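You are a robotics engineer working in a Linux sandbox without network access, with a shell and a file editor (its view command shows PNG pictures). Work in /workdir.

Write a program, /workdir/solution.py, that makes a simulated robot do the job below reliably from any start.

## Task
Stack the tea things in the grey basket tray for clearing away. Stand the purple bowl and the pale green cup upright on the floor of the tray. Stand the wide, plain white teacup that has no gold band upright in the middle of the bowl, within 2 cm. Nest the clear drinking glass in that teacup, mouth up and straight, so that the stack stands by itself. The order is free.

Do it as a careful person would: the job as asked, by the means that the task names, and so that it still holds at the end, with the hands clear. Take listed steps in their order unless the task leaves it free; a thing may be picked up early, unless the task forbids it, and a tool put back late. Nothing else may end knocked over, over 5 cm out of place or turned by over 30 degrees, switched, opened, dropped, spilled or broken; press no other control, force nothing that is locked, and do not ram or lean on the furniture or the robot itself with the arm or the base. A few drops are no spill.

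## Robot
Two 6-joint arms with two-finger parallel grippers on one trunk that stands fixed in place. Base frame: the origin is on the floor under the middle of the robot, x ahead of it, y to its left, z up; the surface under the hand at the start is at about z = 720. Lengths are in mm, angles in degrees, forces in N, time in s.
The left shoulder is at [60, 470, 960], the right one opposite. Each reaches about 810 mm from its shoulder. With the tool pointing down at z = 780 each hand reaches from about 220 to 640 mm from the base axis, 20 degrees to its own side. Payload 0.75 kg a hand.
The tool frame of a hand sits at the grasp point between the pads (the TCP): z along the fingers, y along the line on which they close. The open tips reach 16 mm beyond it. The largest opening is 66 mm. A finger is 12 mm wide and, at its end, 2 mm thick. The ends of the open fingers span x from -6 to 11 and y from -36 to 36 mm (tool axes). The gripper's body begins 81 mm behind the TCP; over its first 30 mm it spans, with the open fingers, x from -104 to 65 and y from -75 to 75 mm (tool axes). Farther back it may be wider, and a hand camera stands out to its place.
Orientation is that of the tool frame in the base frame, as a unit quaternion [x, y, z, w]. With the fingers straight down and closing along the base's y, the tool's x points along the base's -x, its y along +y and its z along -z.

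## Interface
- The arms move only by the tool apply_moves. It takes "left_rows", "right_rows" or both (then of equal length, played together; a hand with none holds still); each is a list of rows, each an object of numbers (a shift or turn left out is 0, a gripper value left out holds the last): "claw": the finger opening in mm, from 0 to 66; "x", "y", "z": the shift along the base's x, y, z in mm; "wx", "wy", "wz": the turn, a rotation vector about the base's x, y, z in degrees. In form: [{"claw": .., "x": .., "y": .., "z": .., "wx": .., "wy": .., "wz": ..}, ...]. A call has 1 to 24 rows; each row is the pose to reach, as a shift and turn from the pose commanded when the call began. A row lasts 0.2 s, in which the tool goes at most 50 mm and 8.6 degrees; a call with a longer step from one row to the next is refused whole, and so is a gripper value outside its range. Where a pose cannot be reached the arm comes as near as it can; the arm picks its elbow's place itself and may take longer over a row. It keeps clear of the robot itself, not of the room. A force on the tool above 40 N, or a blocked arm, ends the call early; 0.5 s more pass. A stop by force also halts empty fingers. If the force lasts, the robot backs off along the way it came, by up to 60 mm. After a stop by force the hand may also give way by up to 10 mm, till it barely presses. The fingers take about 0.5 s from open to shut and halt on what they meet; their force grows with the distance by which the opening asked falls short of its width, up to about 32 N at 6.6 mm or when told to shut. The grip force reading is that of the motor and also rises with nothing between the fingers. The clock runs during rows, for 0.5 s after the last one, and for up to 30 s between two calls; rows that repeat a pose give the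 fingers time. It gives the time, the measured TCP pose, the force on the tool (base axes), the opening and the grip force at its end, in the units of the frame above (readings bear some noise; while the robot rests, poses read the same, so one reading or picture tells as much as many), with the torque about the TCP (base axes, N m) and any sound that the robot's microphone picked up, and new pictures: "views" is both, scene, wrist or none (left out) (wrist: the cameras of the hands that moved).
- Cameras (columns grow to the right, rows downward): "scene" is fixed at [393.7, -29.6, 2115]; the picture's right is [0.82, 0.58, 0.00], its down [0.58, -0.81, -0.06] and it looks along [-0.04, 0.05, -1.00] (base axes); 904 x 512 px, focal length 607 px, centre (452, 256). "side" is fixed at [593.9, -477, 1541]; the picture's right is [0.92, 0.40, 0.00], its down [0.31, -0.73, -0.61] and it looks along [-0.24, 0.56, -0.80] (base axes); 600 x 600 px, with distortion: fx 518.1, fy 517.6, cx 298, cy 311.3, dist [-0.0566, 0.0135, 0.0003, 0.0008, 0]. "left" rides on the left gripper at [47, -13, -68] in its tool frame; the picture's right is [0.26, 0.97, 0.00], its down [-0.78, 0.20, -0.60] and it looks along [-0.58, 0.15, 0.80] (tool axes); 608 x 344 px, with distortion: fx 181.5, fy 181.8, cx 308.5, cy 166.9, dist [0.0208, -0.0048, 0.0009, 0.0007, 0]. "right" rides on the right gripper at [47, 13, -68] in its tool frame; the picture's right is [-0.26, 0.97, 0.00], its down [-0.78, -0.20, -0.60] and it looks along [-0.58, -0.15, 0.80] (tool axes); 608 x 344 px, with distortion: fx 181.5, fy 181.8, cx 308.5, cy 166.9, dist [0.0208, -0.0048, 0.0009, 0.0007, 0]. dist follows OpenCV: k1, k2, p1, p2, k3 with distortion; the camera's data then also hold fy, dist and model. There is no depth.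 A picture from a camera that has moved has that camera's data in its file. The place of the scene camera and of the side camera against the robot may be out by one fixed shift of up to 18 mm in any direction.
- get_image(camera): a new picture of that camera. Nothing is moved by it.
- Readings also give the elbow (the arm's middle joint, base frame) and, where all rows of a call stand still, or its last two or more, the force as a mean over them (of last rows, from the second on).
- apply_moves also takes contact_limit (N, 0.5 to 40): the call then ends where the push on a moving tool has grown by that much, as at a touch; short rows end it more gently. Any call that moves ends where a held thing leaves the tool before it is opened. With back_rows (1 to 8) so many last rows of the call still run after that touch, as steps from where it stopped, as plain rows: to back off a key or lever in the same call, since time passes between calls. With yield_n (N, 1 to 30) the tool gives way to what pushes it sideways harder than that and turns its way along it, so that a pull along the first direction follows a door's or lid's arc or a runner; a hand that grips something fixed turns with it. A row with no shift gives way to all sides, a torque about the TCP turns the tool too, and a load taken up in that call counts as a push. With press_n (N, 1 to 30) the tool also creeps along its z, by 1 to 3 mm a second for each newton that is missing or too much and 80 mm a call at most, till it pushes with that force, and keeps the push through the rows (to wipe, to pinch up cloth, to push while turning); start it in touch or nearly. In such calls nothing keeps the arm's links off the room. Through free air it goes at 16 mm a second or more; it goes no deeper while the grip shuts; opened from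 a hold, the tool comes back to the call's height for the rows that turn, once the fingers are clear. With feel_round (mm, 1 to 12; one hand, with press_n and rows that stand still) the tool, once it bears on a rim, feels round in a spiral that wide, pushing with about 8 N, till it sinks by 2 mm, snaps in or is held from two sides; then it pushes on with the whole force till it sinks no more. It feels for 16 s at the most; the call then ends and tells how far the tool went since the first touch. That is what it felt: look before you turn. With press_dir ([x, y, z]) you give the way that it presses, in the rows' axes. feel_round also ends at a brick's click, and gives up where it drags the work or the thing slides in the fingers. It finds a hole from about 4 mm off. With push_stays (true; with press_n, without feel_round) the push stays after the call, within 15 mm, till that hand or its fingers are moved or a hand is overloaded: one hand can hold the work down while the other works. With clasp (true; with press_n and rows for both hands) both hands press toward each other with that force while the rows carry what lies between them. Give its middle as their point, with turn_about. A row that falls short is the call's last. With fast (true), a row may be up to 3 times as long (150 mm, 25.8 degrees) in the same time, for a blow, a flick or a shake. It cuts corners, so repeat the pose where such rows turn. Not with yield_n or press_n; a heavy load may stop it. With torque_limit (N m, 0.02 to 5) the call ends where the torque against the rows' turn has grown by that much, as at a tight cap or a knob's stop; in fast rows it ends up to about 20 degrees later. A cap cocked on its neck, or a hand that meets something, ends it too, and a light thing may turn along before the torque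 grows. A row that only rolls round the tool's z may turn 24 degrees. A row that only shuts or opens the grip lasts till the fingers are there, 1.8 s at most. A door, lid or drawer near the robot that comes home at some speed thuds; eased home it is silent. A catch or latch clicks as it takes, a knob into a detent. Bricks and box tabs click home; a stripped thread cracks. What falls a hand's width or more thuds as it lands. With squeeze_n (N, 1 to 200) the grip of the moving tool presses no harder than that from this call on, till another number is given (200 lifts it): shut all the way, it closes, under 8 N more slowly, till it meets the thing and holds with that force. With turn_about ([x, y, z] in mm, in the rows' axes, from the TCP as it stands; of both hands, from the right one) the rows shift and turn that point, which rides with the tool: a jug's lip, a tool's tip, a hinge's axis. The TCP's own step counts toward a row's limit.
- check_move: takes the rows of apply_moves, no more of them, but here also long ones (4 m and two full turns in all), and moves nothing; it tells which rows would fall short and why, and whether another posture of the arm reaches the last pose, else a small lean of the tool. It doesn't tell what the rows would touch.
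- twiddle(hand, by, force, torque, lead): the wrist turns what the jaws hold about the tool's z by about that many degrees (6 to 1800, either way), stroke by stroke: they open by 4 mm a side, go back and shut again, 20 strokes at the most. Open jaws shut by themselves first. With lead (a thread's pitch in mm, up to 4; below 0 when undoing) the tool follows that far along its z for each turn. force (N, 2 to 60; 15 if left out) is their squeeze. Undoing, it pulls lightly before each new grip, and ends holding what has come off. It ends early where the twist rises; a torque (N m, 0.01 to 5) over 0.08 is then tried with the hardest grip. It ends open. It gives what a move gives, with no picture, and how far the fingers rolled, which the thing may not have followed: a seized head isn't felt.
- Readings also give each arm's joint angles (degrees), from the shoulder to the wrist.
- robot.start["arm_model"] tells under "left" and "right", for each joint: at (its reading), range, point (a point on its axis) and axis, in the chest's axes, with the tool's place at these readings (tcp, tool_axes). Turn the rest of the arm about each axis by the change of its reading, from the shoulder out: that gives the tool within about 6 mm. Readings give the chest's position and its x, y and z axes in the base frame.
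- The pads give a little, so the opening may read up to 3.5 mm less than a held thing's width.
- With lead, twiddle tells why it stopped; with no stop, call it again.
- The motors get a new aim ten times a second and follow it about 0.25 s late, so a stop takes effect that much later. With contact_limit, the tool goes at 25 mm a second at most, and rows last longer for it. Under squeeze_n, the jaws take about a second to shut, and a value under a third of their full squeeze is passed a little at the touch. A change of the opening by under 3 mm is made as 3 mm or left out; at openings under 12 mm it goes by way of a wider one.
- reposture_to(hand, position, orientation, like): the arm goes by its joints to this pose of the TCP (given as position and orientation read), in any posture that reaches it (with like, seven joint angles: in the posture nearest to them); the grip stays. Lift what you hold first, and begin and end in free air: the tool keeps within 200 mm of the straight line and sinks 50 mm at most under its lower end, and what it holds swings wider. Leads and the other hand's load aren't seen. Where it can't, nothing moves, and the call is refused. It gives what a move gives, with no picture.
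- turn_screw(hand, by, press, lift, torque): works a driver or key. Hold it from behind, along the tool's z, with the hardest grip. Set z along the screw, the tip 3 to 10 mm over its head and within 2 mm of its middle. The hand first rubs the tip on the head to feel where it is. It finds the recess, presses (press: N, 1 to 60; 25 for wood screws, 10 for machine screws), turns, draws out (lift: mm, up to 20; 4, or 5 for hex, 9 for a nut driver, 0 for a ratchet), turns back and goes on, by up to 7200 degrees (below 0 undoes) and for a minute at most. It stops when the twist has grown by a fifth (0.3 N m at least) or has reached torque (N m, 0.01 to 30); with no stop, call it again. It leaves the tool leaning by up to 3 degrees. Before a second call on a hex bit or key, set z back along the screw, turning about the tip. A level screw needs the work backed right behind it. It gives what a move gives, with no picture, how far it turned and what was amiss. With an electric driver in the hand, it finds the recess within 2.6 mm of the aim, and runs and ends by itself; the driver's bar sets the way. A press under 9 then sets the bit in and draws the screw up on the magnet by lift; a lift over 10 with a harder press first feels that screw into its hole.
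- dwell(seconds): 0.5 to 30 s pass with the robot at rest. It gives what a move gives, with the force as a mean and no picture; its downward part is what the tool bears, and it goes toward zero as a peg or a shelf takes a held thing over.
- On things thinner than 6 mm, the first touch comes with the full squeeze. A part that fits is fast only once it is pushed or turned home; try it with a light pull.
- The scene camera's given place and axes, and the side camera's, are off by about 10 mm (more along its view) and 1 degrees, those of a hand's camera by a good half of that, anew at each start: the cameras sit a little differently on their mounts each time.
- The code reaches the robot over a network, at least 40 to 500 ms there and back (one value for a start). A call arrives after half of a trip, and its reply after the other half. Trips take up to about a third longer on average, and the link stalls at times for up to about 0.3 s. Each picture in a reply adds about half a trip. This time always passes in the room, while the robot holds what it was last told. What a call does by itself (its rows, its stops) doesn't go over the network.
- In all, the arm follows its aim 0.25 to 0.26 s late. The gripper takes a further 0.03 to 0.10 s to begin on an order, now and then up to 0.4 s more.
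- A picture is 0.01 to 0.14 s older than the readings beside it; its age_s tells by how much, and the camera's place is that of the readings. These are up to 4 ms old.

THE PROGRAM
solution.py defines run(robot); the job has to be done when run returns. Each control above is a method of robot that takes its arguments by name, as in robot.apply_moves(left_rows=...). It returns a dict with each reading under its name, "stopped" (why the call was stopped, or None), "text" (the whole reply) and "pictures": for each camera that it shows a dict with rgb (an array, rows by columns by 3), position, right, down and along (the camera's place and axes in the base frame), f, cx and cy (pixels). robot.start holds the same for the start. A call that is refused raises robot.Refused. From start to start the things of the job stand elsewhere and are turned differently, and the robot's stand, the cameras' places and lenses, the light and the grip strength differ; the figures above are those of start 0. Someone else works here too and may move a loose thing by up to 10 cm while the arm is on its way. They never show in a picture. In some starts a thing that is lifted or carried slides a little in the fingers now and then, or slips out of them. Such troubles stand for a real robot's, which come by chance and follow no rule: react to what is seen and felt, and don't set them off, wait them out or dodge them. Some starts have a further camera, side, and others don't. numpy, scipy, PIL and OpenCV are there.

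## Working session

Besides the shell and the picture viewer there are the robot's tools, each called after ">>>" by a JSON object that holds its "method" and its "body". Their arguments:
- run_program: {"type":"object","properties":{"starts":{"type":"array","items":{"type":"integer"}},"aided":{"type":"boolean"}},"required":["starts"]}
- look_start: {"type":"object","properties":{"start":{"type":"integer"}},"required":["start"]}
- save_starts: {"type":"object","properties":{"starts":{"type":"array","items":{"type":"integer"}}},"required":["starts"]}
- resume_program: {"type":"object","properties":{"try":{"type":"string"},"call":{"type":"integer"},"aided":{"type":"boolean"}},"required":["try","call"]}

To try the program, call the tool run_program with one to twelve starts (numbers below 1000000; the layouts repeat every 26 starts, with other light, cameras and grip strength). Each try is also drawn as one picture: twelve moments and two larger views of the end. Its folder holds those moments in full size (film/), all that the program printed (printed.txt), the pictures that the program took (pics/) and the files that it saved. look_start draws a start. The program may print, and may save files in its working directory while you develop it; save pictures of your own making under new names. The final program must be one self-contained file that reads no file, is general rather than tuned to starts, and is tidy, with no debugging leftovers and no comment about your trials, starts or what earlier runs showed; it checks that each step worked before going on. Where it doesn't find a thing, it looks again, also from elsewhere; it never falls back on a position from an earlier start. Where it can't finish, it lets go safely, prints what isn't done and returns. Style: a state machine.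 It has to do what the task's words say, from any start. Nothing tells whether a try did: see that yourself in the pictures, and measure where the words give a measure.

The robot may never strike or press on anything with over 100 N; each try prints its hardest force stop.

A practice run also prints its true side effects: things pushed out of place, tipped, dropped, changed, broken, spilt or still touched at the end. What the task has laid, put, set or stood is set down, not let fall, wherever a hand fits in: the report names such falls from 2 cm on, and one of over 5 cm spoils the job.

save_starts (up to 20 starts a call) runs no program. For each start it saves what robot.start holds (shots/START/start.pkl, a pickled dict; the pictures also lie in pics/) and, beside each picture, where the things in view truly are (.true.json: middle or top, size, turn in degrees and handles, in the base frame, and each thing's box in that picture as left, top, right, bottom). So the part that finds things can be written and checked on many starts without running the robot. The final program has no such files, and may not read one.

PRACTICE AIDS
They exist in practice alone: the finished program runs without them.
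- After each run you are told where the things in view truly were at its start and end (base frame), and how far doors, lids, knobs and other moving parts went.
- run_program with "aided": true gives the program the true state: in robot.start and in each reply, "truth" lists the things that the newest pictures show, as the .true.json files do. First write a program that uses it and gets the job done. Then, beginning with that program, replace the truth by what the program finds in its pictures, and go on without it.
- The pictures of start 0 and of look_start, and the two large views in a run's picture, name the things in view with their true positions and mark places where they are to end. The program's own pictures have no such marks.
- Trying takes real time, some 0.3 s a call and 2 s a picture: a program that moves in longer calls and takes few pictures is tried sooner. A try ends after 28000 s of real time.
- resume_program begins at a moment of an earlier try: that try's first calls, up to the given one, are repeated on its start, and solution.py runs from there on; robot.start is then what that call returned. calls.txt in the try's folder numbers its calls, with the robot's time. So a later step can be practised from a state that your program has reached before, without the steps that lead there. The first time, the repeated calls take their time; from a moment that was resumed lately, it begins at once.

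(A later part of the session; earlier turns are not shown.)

```bash
cd /workdir && sed -n 1010,1380p solution.py
```

```text
            mount = self.belief.slot[view.name + " mount"]
            for side in (-1, 1):
                corners = view.finger_points(FINGER_TIP[::side], side)
                edges = Edges(view, "dark", corners[:-1], corners[1:])
                flow = np.zeros((len(edges.points), 2, len(self.belief.mean)))
                flow[..., mount] = -edges.flow(view.pose.p) @ camera[:, mount]
                parts[side] = edges, flow
            return parts

        saved = self.belief.save()
        view.hidden[:] = 0
        found = all(sighting.good(0.35) for sighting in fit(self.belief, models, noise=3, tries=4).values())
        if not found:
            self.belief.restore(saved)
        view.place(self.belief)
        view.hide_fingers(5)
        return found

    def fit_held(self, view, name, held):
        """A thing's pose in the tool frame, and whether the picture bears it out.

        It is the last known one, unless the picture shows that the thing has slid.
        """
        best = view.tool @ held
        self.put(name, best)
        support = Sighting(self.edges(view, name)).support
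        slips = np.kron(np.eye(2), view.tool.R) * [3, 1, 4, 2, 6, 4]
        for slide in (0, 8, 16, 24):
            wanted = max(0.4, support) + 0.06 + slide / 150
            if wanted < 1:
                self.put_loosely(name, view.tool @ held.shifted(UP * slide), view.tool.p, slips)
                sighting = self.refine([view], [name], camera_free=False)[view, name]
                if sighting.good(wanted):
                    best, support = self.pose(name), sighting.support
        self.put(name, best)
        return view.tool.inverse() @ best, support > 0.3

    def note_grey(self, view):
        """Take the tray's floor as this camera's grey."""
        floor = np.vstack([SHAPES["tray"].ring(-inset, 3) for inset in (10, 40, 70)])
        colours = view.colours(self.pose("tray").out(floor))
        if len(colours) > 50:
            self.grey.setdefault(view.name, np.median(colours[len(colours) // 2:], 0))

    def mismatch(self, name, pose, views):
        """How far the colours at a place are from those of the named thing."""
        shape, features = SHAPES[name], []
        mouth, surround = (np.vstack([shape.ring(shape.radius * share, shape.height, 40) for share in shares])
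                           for shares in (np.linspace(0.6, 0.97, 6), (1.3, 1.6)))
        for view in views:
            within, without = view.colours(pose.out(mouth)), view.colours(pose.out(surround))
            within = within[within.max(1) < np.log(250)]
            if view.name in self.grey and len(within) > 80 and len(without) > 20:
                colour = np.median(within[len(within) // 2:], 0)
                red, green, blue = colour - self.grey[view.name]
                features.append([colour.mean() - np.median(without.mean(1)),
                                 green - (red + blue) / 2, blue - green])
        if shape.looks is None or not features or shape.clear and fallen(pose):
            return 0.0
        feature = np.median(features, 0)
        return np.abs(feature - np.clip(feature, *np.transpose(shape.looks))) @ [0.8, 8, 2]

    def misgiving(self, name, pose, views):
        """What speaks against a thing's being at a place.

        That is its colours, having been sought there in vain, and lying far off.
        """
        in_vain = sum(np.linalg.norm(pose.p - place) < 15 for place in self.mistaken)
        lying = self.doubt_lying(name, pose.out(SHAPES[name].bulk)) if fallen(pose) else 0
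        return self.mismatch(name, pose, views) + 0.1 * in_vain + self.straying(name, pose.p) / 500 + lying

    def straying(self, name, point):
        """How much too far a point is from where the hand last had a thing, or else from the tray."""
        if name in self.last_held:
            return max(0, np.linalg.norm(point - self.last_held[name]) - 200)
        return 0 if name == "tray" else max(0, np.linalg.norm(point - self.pose("tray").p) - 400)

    def doubt_lying(self, name, points):
        """What speaks against a fallen thing's filling a set of points.

        That is another vessel's wall running through them, or the fixed cameras seeing no change there.
        """
        doubt, same, shown = 0, 0, 1
        for shape, pose in self.others(name):
            gaps = shape.spread(pose.into(points)) - shape.radius_at(30)
            doubt += 0.3 * (gaps.min(-1) * gaps.max(-1) < 0)
        for before in self.backdrops.get(name, ()):
            now = self.latest[before.name]
            pixels = now.project(points)
            change = np.abs(now.sample(now.channels["clear"] - before.channels["clear"], pixels))
            same += (now.shows(pixels) & (change < 7)).sum(-1)
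            shown += now.shows(pixels).sum(-1)
        return doubt + 0.5 * np.maximum(same / shown - 0.25, 0)

    def rest(self, name, pose):
        """A pose found by its rim, stood on whatever is under it; None if another thing is there.

        Only a thing that has been handled is taken to stand in a bowl or cup.
        """
        shape, z = SHAPES[name], TABLE_Z
        for other, place in self.others(name):
            if shape.core.any() or shape.radius > other.radius + other.core[0] + 5 or fallen(place):
                continue
            spread = other.spread(place.into(pose.p))
            holds = other.core.any() or other.seat and name in self.last_held
            if holds and spread < other.radius - 0.8 * shape.rings[-1, 0]:
                z = max(z, place.p[2] + other.seat)
            elif spread < other.radius + 0.6 * shape.radius:
                return None
        return pose.at_height(z)

    def try_guess(self, name, guess, views):
        """Fit a thing from a guess and keep nothing of it; gives how well it is borne out, and its pose."""
        saved, known = self.belief.save(), set(self.known)
        self.put_found(name, guess)
        views = [view for view in views if view.overlooks(guess.p)]
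        sightings = self.refine(views, [name]).values()
        pose, self.known = self.pose(name), known
        self.belief.restore(saved)
        for view in views:
            view.place(self.belief)
        weights = np.minimum([sighting.count for sighting in sightings], 50)
        fewest = 53 if SHAPES[name].clear and not fallen(pose) else 28
        support = weights @ [sighting.support for sighting in sightings] / max(weights.sum() + 3, fewest)
        return support - self.misgiving(name, pose, views), pose

    def guesses(self, name, views):
        """Where a thing may be: upright anywhere within reach, or, once handled, as last seen or fallen."""
        shape, ranked = SHAPES[name], []
        for score, pose in scan(views, shape, 10):
            pose = self.rest(name, pose)
            if pose is not None and min(arm.distance(pose.p) for arm in self.arms.values()) < REACH:
                ranked.append((score - self.misgiving(name, pose, views), pose))
        ranked.sort(key=lambda entry: -entry[0])
        yield from (pose for score, pose in ranked[:3] if score > 0.2)
        if name in self.last_held:
            last = self.pose(name)
            stood = self.rest(name, last)
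            if stood is not None and last.p[2] < stood.p[2] + 8:
                yield last
            if shape.lying:
                yield from scan_fallen(views, shape, last.p, partial(self.doubt_lying, name), 5)

    def locate(self, name, views):
        """Search pictures for a thing. Where it is not found, all stays as it was."""
        shape, best = SHAPES[name], None
        wanted = shape.least_support + 0.05
        for guess in self.guesses(name, views):
            support, pose = self.try_guess(name, guess, views)
            if support > wanted:
                wanted, best = support, pose
            if wanted > shape.least_support + 0.3:
                break
        if best is not None:
            self.put_found(name, with_handle(views, shape, best) if shape.handle else best)
        return best is not None

    def room(self, points, *skipped):
        """The least gap between points and the table, the robot's stand or any vessel but the skipped ones."""
        gaps = [shape.gap(pose.into(points)) for shape, pose in self.others(*skipped)]
        return min(gaps + [points[:, 2].min() - TABLE_Z, (points[:, ::2] - STAND_CORNER).max(1).min()])


# ---------------------------------------------------------------- planning

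BASES = {"bowl": "tray", "cup": "tray", "teacup": "bowl", "glass": "teacup"}
CLAW_TO_TAKE = {"bowl": 40, "cup": 28, "teacup": 30, "glass": 30}
CLAW_TO_LEAVE = {"bowl": 32, "cup": 24, "teacup": 16, "glass": 30}
CLAW_WIDE = 66
OFF_CENTRE = {"teacup": 16, "glass": 9}
ANGLES = range(0, 360, 15)
PITCHES = (-35, -20, 0, 20, 35)
# Ways to pinch a wall, as pitch, share of the full depth and cost: a slanted finger cannot go as deep.
PINCHES = [(0, 1, 0), (0, 0.4, 6)] + [(side * pitch, share, pitch / 7) for pitch, share
                                      in ((10, 0.7), (20, 0.4), (32, 0.35), (45, 0.35)) for side in (-1, 1)]


def in_place(world, name):
    """Whether a thing stands upright where the task wants it."""
    base = BASES[name]
    if not {name, base} <= world.known:
        return False
    pose = world.pose(name)
    foot = world.pose(base).into(pose.p)
    if pose.tilt() > 6 or abs(foot[2] - SHAPES[base].seat) > 6:
        return False
    if base != "tray":
        return np.linalg.norm(foot[:2]) < OFF_CENTRE[name]
    return world.inside(pose.p, "tray") and not (name == "cup" and world.inside(pose.p, "bowl"))


def ready(world, base):
    """Whether things may be stood in a base."""
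    return base in world.known and (base == "tray" or in_place(world, base) and ready(world, BASES[base]))


def tightness(gap, wanted=12):
    return np.where(gap < 0.5, np.inf, 14 * np.maximum(0, 1 - gap / wanted) ** 2)


def tray_spots(world):
    """The places, in the tray's frame, where bowl and cup have the most room within easy reach.

    Both arms have to reach the bowl; the cup needs only the arm that is nearest to it.
    """
    tray, frame, arms = SHAPES["tray"], world.pose("tray"), list(world.arms.values())
    grid = np.array(list(product(range(-84, 85, 6), range(-126, 127, 6), [tray.seat])), float)
    spots, costs = {}, {}
    for name, scale in (("bowl", 55), ("cup", 72)):
        if name == "cup" and name in world.known:
            arms = [min(arms, key=lambda arm: arm.distance(world.pose("cup").p))]
        reach = np.max([arm.distance(frame.out(grid)) for arm in arms], 0)
        walls = tray.core + tray.rings[-1, 0] - 2 - np.abs(grid[:, :2]) - SHAPES[name].radius_at(30)
        spots[name], costs[name] = grid, (np.maximum(0, reach - 500) / scale) ** 4 + tightness(walls, 28).sum(1)
        if in_place(world, name):
            spots[name], costs[name] = frame.into(world.pose(name).p)[None], np.zeros(1)
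    gaps = cdist(spots["bowl"], spots["cup"]) - SHAPES["bowl"].radius - SHAPES["cup"].radius
    total = costs["bowl"][:, None] + costs["cup"] + tightness(gaps, 32)
    bowl, cup = np.unravel_index(np.argmin(total), total.shape)
    return {"bowl": spots["bowl"][bowl], "cup": spots["cup"][cup]}


def spot_for(world, name, base):
    """Where a thing's foot belongs, in its base's frame; without a base, that is where it first stood."""
    if base is None:
        return world.homes[name]
    return tray_spots(world)[name] if base == "tray" else UP * SHAPES[base].seat


def clear_spot(world, arm):
    """The nearest place from which a thing has been taken: there a hand may slant low over the table."""
    return min(world.homes.values(), key=arm.distance)


def goal_pose(world, base, spot, yaw, grip):
    """Where a thing is to stand; in the bowl it goes a little off the middle, for its handle and the finger."""
    goal = Pose(spot if base is None else world.pose(base).out(spot), turn(UP * yaw))
    return goal @ Pose([-6.5, -5 * unit(grip.p[:2])[1], 0]) if base == "bowl" else goal


def above(tool):
    """The pose from which the hand comes down to a thing."""
    return tool.at_height(max(CLEAR_Z + 10, tool.p[2] + 90))


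def hand_cost(world, arm, name, tool, claw):
    """What speaks against a pose of the hand at a thing, and against the way down to it.

    The hand has to slant down steeply enough for the wrist to stay off the table.
    """
    if tool.R[2, 2] > -0.55:
        return np.inf
    strain = 0.0
    for pose in (above(tool), tool @ Pose(-UP * 65), tool):
        strain += arm.strain(pose) / 3
        if strain == np.inf:
            return strain
    hand = tool.out(hand_points(claw))
    return strain + tightness(min(world.room(hand - tool.R[:, 2] * back, name) for back in (0, 25)))


def plan_placing(world, arm, name, base, spot, grip):
    """The cost and the yaw of the best way to set down a thing that is held by this grip."""
    start, options = arm.joints_for(world.pose(name) @ grip), []
    for yaw in ANGLES:
        goal = goal_pose(world, base, spot, yaw, grip)
        cost = hand_cost(world, arm, name, goal @ grip, CLAW_TO_LEAVE[name])
        if cost < np.inf and SHAPES[name].handle and base != "bowl":
            cost += tightness(world.room(goal.out(SHAPES[name].handle_points), name) - 5)
        if cost < np.inf and start is not None:
            cost += abs(arm.joints_for(goal @ grip)[5] - start[5]) / 100
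        options.append((cost, yaw))
    return min(options)


def claw_to_take(world, name):
    """In the tray there is less room to open the fingers."""
    return (CLAW_TO_LEAVE if world.inside(world.pose(name).p, "tray") else CLAW_TO_TAKE)[name]


def taking_cost(world, arm, name, grip):
    """What speaks against a grip on a thing as it stands, such as having been tried there before."""
    pose, claw = world.pose(name), claw_to_take(world, name)
    tool = pose @ grip
    tries = sum(np.linalg.norm(tool.p - place) < 25 for place in world.tried)
    cost = hand_cost(world, arm, name, tool, claw) + 3 * tries
    if cost < np.inf and fallen(pose):
        cost += arm.strain(above(pose.upright() @ grip)) / 3
        cost += max(0, np.linalg.norm((pose.p - clear_spot(world, arm))[:2]) - 70) / 8
        cost += tightness(tool.out(BODY)[:, 2].min() - TABLE_Z, 65)
    return cost + tightness(SHAPES[name].gap(grip.out(hand_points(claw)), wall=False), 20)


def plan_taking(world, name, base, spot):
    """The cost, the arm and the grip of the best way to take a thing up and set it down at its spot.

    A hand's camera looks to one side, so one of the two ways round (flip) shows more of the thing.
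    """
    least, best = np.inf, (None, None)
    for (pitch, share, cost), arm, flip in product(PINCHES, world.arms.values(), (-1, 1)):
        extra = cost + arm.distance(world.pose(name).p) / 100 + 1.5 * (flip == HANDS[arm.name])
        if extra + 1 >= least:
            continue
        grips = [SHAPES[name].grip(azimuth, flip, pitch, share) for azimuth in ANGLES]
        costs = [extra + taking_cost(world, arm, name, grip) for grip in grips]
        for index in np.argsort(costs)[::2]:
            if costs[index] + 1 < least:
                total = costs[index] + plan_placing(world, arm, name, base, spot, grips[index])[0]
                if total < least:
                    least, best = total, (arm, grips[index])
    return (least, *best)


def plan_turning(world, name):
    """The cost, the arm, the grip and the goal of the best way to turn a lying thing so that it can be stood up.

    For that it has to lie across the arm's way, with its mouth to the arm's own side.
    The hand's camera sees all of it only from the side of its foot (flip below 0).
    """
    shape, pose, options = SHAPES[name], world.pose(name), []
    for arm, flip, pitch, roll, aside in product(world.arms.values(), (-1, 1), PITCHES, (0, -12, 12), (25, 50)):
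        spot = clear_spot(world, arm)
        way = bearing(spot - arm.chain.shoulder) + 100 * HANDS[arm.name]
        laid = shape.laid(spot + heading(way) * aside, way)
        taking, laying = (shape.across(lying, flip, pitch, roll) for lying in (pose, laid))
        grip = pose.inverse() @ taking
        cost = 16 + (aside + abs(pitch)) / 20 + abs(roll) / 6 + 2 * flip
        cost += sum(hand_cost(world, arm, name, tool, CLAW_WIDE) for tool in (taking, laying))
        cost += tightness(world.room(laid.out(shape.points) + UP * 20, name), 20)
        cost += tightness(shape.gap(grip.out(hand_points(CLAW_WIDE)), wall=False))
        options.append((cost, arm, grip, laying @ grip.inverse()))
    return min(options, key=lambda option: option[0])


def carry_height(world, name, start, end):
    """How high a thing's foot has to be to pass over all that is near the straight way."""
    way, sweep = between(start, end, 20), max(SHAPES[name].radius, SHAPES[name].handle) + 25
    tops = [pose.p[2] + shape.height for shape, pose in world.others(name)
            if shape.spread(pose.into(way)).min() < max(shape.radius, shape.handle) + sweep]
    return max(tops + [TABLE_Z + 40]) + 30


# ------------------------------------------------------- the state machine

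class Job:
    """Each state is a method that does one step, checks it and gives the next state.

    name is the thing in work and base what it is being taken to, or None for its place on the table.
    held is its pose in the tool frame for as long as it is in the fingers.
    laid is its goal if it is only being turned round on its side, else None.
    A thing that has slipped out of them is taken up and set down anew, wherever it has landed.
    """

    ATTEMPTS = 10
    TROUBLES = 30
    LOOKOUTS = ((340, 0, 0), (230, -35, 10), (260, 110, 25), (280, 55, 10), (300, -60, 20), (250, 0, -10))
    CLOSE_LOOKOUTS = ((280, 45, 15), (280, -45, -5))

    def __init__(self, robot):
        self.robot, self.world = robot, World(robot)
        self.attempts, self.setbacks, self.views = dict.fromkeys(BASES, 0), 0, []
        self.name = self.base = self.arm = self.grip = self.held = self.spot = self.yaw = self.laid = None
        self.calibrated, self.slipped = False, set()

    def run(self):
        state, troubles = self.survey, 0
        while state is not None:
            try:
                state = state()
            except (Trouble, self.robot.Refused) as trouble:
                print("%s: %s" % (state.__name__, trouble))
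```

```bash
cd /workdir && sed -n 1380,1728p solution.py
```

```text
                print("%s: %s" % (state.__name__, trouble))
                troubles += 1
                if troubles < self.TROUBLES or self.held is not None:
                    state = self.recover
                else:
                    state = None if state == self.give_up else self.give_up
        for name, base in BASES.items():
            if not (in_place(self.world, name) and ready(self.world, base)):
                print("Not done: the %s does not stand in the %s." % (SHAPES[name].label, SHAPES[base].label))
            elif name in self.slipped:
                print("Not done: the %s fell into its place and was not set down." % SHAPES[name].label)

    def turn_of(self, name):
        """A thing that gives trouble or lies on the table waits till the others have made room."""
        pose = self.world.pose(name)
        return self.attempts[name] // 4, fallen(pose) and not self.world.inside(pose.p, "tray")

    # Looking

    def standing(self):
        return [name for name in SHAPES if self.held is None or name != self.name]

    def look(self):
        """A picture from the working hand; gives the things that it confirms."""
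        world = self.world
        view = world.view(self.arm.name)
        self.views = [view]
        if self.held is not None:
            world.put(self.name, view.tool @ self.held)
        seen = world.observe(view, [name for name in self.standing()
                                    if np.linalg.norm((world.pose(name).p - view.tool.p)[:2]) < 330])
        if self.held is not None:
            self.held, confirmed = world.fit_held(view, self.name, self.held)
            if confirmed:
                seen.add(self.name)
        return seen

    def look_at(self, name):
        self.world.loosen(name, 3)
        if name not in self.look():
            self.world.mistaken.append(self.world.pose(name).p)
            self.world.known.discard(name)
            raise Trouble("the %s is not where it was" % SHAPES[name].label)

    def look_from(self, arm, point, *place):
        arm.go(arm.lookout(point, *place), claw=52)
        return self.world.view(arm.name)

    def overview(self):
        """Confirm the standing things in the fixed cameras, and search for those that are not there."""
        world, seen = self.world, set()
        for camera in world.fixed:
            view = world.view(camera)
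            confirmed = world.observe(view, self.standing())
            if "tray" in confirmed:
                world.note_grey(view)
            self.views.append(view)
            seen |= confirmed
        for view in self.views:
            view.place(world.belief)
        placed = {name for name in BASES if in_place(world, name)}
        for name in self.standing():
            if name not in seen and (name not in placed or BASES[name] not in placed | seen):
                world.locate(name, self.views)
                placed.discard(name)
        self.views = []

    def hunt(self, name):
        """Look for a thing from the hands, all over the table."""
        for (x, y), arm in product(((400, 260), (400, 0), (560, 200), (330, 420)), self.world.arms.values()):
            view = self.look_from(arm, np.array([x, y * HANDS[arm.name], TABLE_Z]), 360, 0, 15)
            self.world.observe(view, SHAPES)
            arm.park()
            if self.world.locate(name, [view]):
                return True
        return False

    # Holding

    def slack(self):
        """Whether the fingers are farther apart than the thing is thick."""
        return self.arm.opening() > (64.5 if self.laid else 9)

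    def gripping(self):
        """Whether anything is in the fingers; if they have gone slack, they are first shut again."""
        if self.slack():
            self.arm.grip(0)
        return self.arm.opening() > 1

    def open_up(self):
        self.arm.grip(CLAW_WIDE if self.laid else CLAW_TO_LEAVE[self.name])

    def hanging(self):
        return self.arm.pose() @ self.held

    def let_go(self):
        """Note that the thing is out of the hand, somewhere about there."""
        self.world.put(self.name, self.hanging())
        self.world.known.discard(self.name)
        self.world.last_held[self.name], self.held = self.hanging().p, None

    def goal(self):
        return self.laid or goal_pose(self.world, self.base, self.spot, self.yaw, self.grip)

    def bring(self, pose, speed, within=np.inf):
        """Move the held thing to a pose."""
        self.arm.go(pose @ self.held.inverse(), speed, within, about=self.held.p)
        if not self.gripping():
            raise Trouble("the %s has left the fingers" % SHAPES[self.name].label)

    def bring_over(self):
        """Settle on a goal, and carry the held thing to above it, upright and clear of all else."""
        self.spot = spot_for(self.world, self.name, self.base)
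        cost, self.yaw = plan_placing(self.world, self.arm, self.name, self.base, self.spot, self.held.inverse())
        if cost == np.inf:
            raise Trouble("there is no way to set the %s down" % SHAPES[self.name].label)
        start, goal = self.hanging().upright(), self.goal()
        middle = (start.p + goal.p) / 2
        first, second = (carry_height(self.world, self.name, end, middle) for end in (start.p, goal.p))
        if start.p[2] < first - 5:
            self.bring(start.at_height(first), 14)
            self.look()
        spins = [self.arm.joints_for(pose @ self.held.inverse()) for pose in (start, goal)]
        if first != second and all(joints is not None for joints in spins):
            halfway = self.arm.true_pose(np.mean(spins, 0))[0] @ self.held
            self.bring(Pose(middle, halfway.upright().R).at_height(max(first, second)), 18)
            first = second
        self.bring(goal.at_height(max(first, second)), 18)

    def bears(self, pose, force=-np.inf):
        """Ease the held thing down to a pose; whether it has come to bear on something before, with that force."""
        stopped = self.arm.move(pose @ self.held.inverse(), 4)
        return bool(stopped) or self.hanging().p[2] > pose.p[2] + 3 and self.arm.upward_force() > force

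    # States

    def survey(self):
        """Clear the view and find the tray."""
        world = self.world
        world.forget()
        for arm in world.arms.values():
            arm.park()
        if not any(world.locate("tray", [world.view(camera)]) for camera in world.fixed) and not self.hunt("tray"):
            return None
        world.loosen("tray", 20)
        return self.calibrate

    def calibrate(self):
        """Look at the tray from each hand in several postures, to learn how its readings are out."""
        world, self.views = self.world, []
        for arm in world.arms.values():
            views = []
            for place in self.LOOKOUTS:
                if len(views) < 4:
                    view = self.look_from(arm, world.pose("tray").p, *place)
                    world.fit_fingers(view)
                    if world.fit_tray(view):
                        views.append(view)
            arm.park()
            if len(views) < 3:
                raise Trouble("the %s hand's camera does not make out the tray" % arm.name)
            self.views += views
        for camera in world.fixed:
            world.fit_tray(world.view(camera))
        self.calibrated = True
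        return self.choose

    def choose(self):
        """See how all stands, and pick the next thing whose base is ready."""
        world = self.world
        for arm in world.arms.values():
            arm.park()
        self.overview()
        pending = [name for name, base in BASES.items()
                   if (name in self.slipped or not in_place(world, name)) and self.attempts[name] < self.ATTEMPTS
                   and (base == "tray" or ready(world, base))]
        if not pending:
            return None
        self.name = min(pending, key=self.turn_of)
        self.base, self.setbacks = BASES[self.name], 0
        self.attempts[self.name] += 1
        return self.plan if {self.name, self.base} <= world.known else self.seek

    def seek(self):
        """Look from elsewhere for a thing that the fixed cameras do not show."""
        missing = self.name if self.base in self.world.known else self.base
        if not self.hunt(missing):
            self.attempts[self.name] += 4
            raise Trouble("the %s is nowhere to be seen" % SHAPES[missing].label)
        return self.plan if self.name in self.world.known else self.choose

    def plan(self):
        """Pick the arm and the grip. A fallen thing is first stood up on the table, and turned round for that."""
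        world, name, shape = self.world, self.name, SHAPES[self.name]
        if fallen(world.pose(name)):
            self.base = None
        options = [(*plan_taking(world, name, self.base, spot_for(world, name, self.base)), None)]
        if fallen(world.pose(name)) and shape.waist:
            options.append(plan_turning(world, name))
        cost, self.arm, self.grip, self.laid = min(options, key=lambda option: option[0])
        if cost == np.inf:
            raise Trouble("no grip on the %s will do" % shape.label)
        return self.approach

    def approach(self):
        """Bring the open fingers near the thing, under the eye of the hand's camera."""
        world, name = self.world, self.name
        world.tried.append(world.pose(name).out(self.grip.p))
        claw = CLAW_WIDE if self.laid else claw_to_take(world, name)
        self.arm.go(above(world.pose(name) @ self.grip), claw=claw)
        if self.laid or not fallen(world.pose(name)):
            self.look_at(name)
        for back in (65, 38):
            self.arm.go(world.pose(name) @ self.grip @ Pose(-UP * back), 20, within=4)
            self.look_at(name)
        return self.take

    def take(self):
        world, name, arm = self.world, self.name, self.arm
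        if arm.move(world.pose(name) @ self.grip, 8):
            self.attempts[name] += 2
            raise Trouble("the hand has run into something at the %s" % SHAPES[name].label)
        self.look_at(name)
        world.homes.setdefault(name, world.pose(name).p)
        world.backdrops.setdefault(name, list(world.latest.values()))
        if arm.miss(world.pose(name) @ self.grip) > 2.5:
            arm.go(world.pose(name) @ self.grip, 8, within=2.5)
        arm.grip(0)
        self.held = self.grip.inverse()
        if not self.gripping():
            raise Trouble("the fingers have missed the %s" % SHAPES[name].label)
        return self.lift

    def lift(self):
        self.bring(self.hanging().shifted(UP * 25), 7)
        if self.laid:
            return self.turn_round
        return self.carry if self.name in self.look() else self.let_down

    def turn_round(self):
        for pose in (self.hanging(), self.laid):
            self.bring(pose.at_height(CLEAR_Z - 30), 14)
        self.bring(self.laid.shifted(UP * 12), 10, within=2.5)
        return self.set_down

    def carry(self):
        self.bring_over()
        if self.base is not None:
            self.look_at(self.base)
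        return self.lower

    def lower(self):
        for height in (SHAPES[self.base or "tray"].height + 8, 35, 12):
            self.bring(self.goal().shifted(UP * height), 10, within=2.5)
            self.look()
        if self.arm.miss(self.goal().shifted(UP * 12) @ self.held.inverse()) > 3:
            self.bring(self.goal().shifted(UP * 12), 8, within=2.5)
        return self.set_down

    def set_down(self):
        goal, label = self.goal(), SHAPES[self.name].label
        if not any(self.bears(goal.shifted(-UP * depth)) for depth in (5, 10, 15, 20)):
            raise Trouble("nothing bears the %s" % label)
        if not self.gripping():
            raise Trouble("the %s has left the fingers" % label)
        if self.hanging().p[2] > goal.p[2] + (7 if self.base else 25):
            raise Trouble("the %s rests on something" % label)
        return self.release

    def release(self):
        pose = Pose(self.hanging().p, self.goal().R).at_height(self.goal().p[2])
        self.open_up()
        if not self.slack():
            raise Trouble("the fingers have not opened")
        self.let_go()
        self.slipped.discard(self.name)
        if self.laid:
            self.world.put_found(self.name, pose)
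        elif self.base == "teacup":
            self.world.put(self.name, pose, [2, 2, 1.5, 3, 3, 0])
        else:
            self.world.put(self.name, pose, [3, 3, 1, 0.5, 0.5, 0])
        self.arm.back_off(45)
        return self.check

    def check(self):
        self.look_at(self.name)
        if self.base is None and not self.laid and SHAPES[self.name].handle:
            self.world.known.discard(self.name)
        if self.base is not None and not in_place(self.world, self.name):
            raise Trouble("the %s does not stand as it should" % SHAPES[self.name].label)
        return self.choose

    def recover(self):
        """After a failed step, try on with a thing that is still held; else get the hand clear."""
        if not self.calibrated:
            return self.survey
        if self.held is not None and self.gripping():
            self.setbacks += 1
            if self.laid:
                return self.turn_round if self.setbacks < 2 else self.let_down
            return self.regroup if self.setbacks < 5 else self.let_down
        if self.held is not None:
            self.let_go()
            self.slipped.add(self.name)
        if self.arm is None or self.arm.parked():
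            return self.choose
        self.arm.back_off(45)
        return self.choose if self.name in self.world.known else self.retrace

    def retrace(self):
        """Look closely round where a thing was last seen: it may have been moved, or have fallen."""
        world, self.views = self.world, []
        point = world.pose(self.name).at_height(TABLE_Z).p
        self.arm.rise()
        for place in self.CLOSE_LOOKOUTS:
            self.views.append(self.look_from(self.arm, point, *place))
            world.observe(self.views[-1], SHAPES)
        return self.choose

    def regroup(self):
        """Stand back with the held thing and find its base again; failing that, put the thing back."""
        base, self.base = self.base, None
        self.look()
        self.bring_over()
        self.look()
        self.overview()
        if self.setbacks < 3 and ready(self.world, base):
            self.base = base
        return self.carry

    def let_down(self):
        """Lower a thing that cannot be carried on, till it pushes harder than friction would, and let go."""
        here = self.hanging()
        try:
            any(self.bears(here.at_height(z), force=9) for z in np.arange(here.p[2] - 5, TABLE_Z - 30, -5))
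        finally:
            self.let_go()
            self.open_up()
        return self.recover

    def give_up(self):
        for arm in self.world.arms.values():
            arm.park()
        return None


def run(robot):
    Job(robot).run()
```

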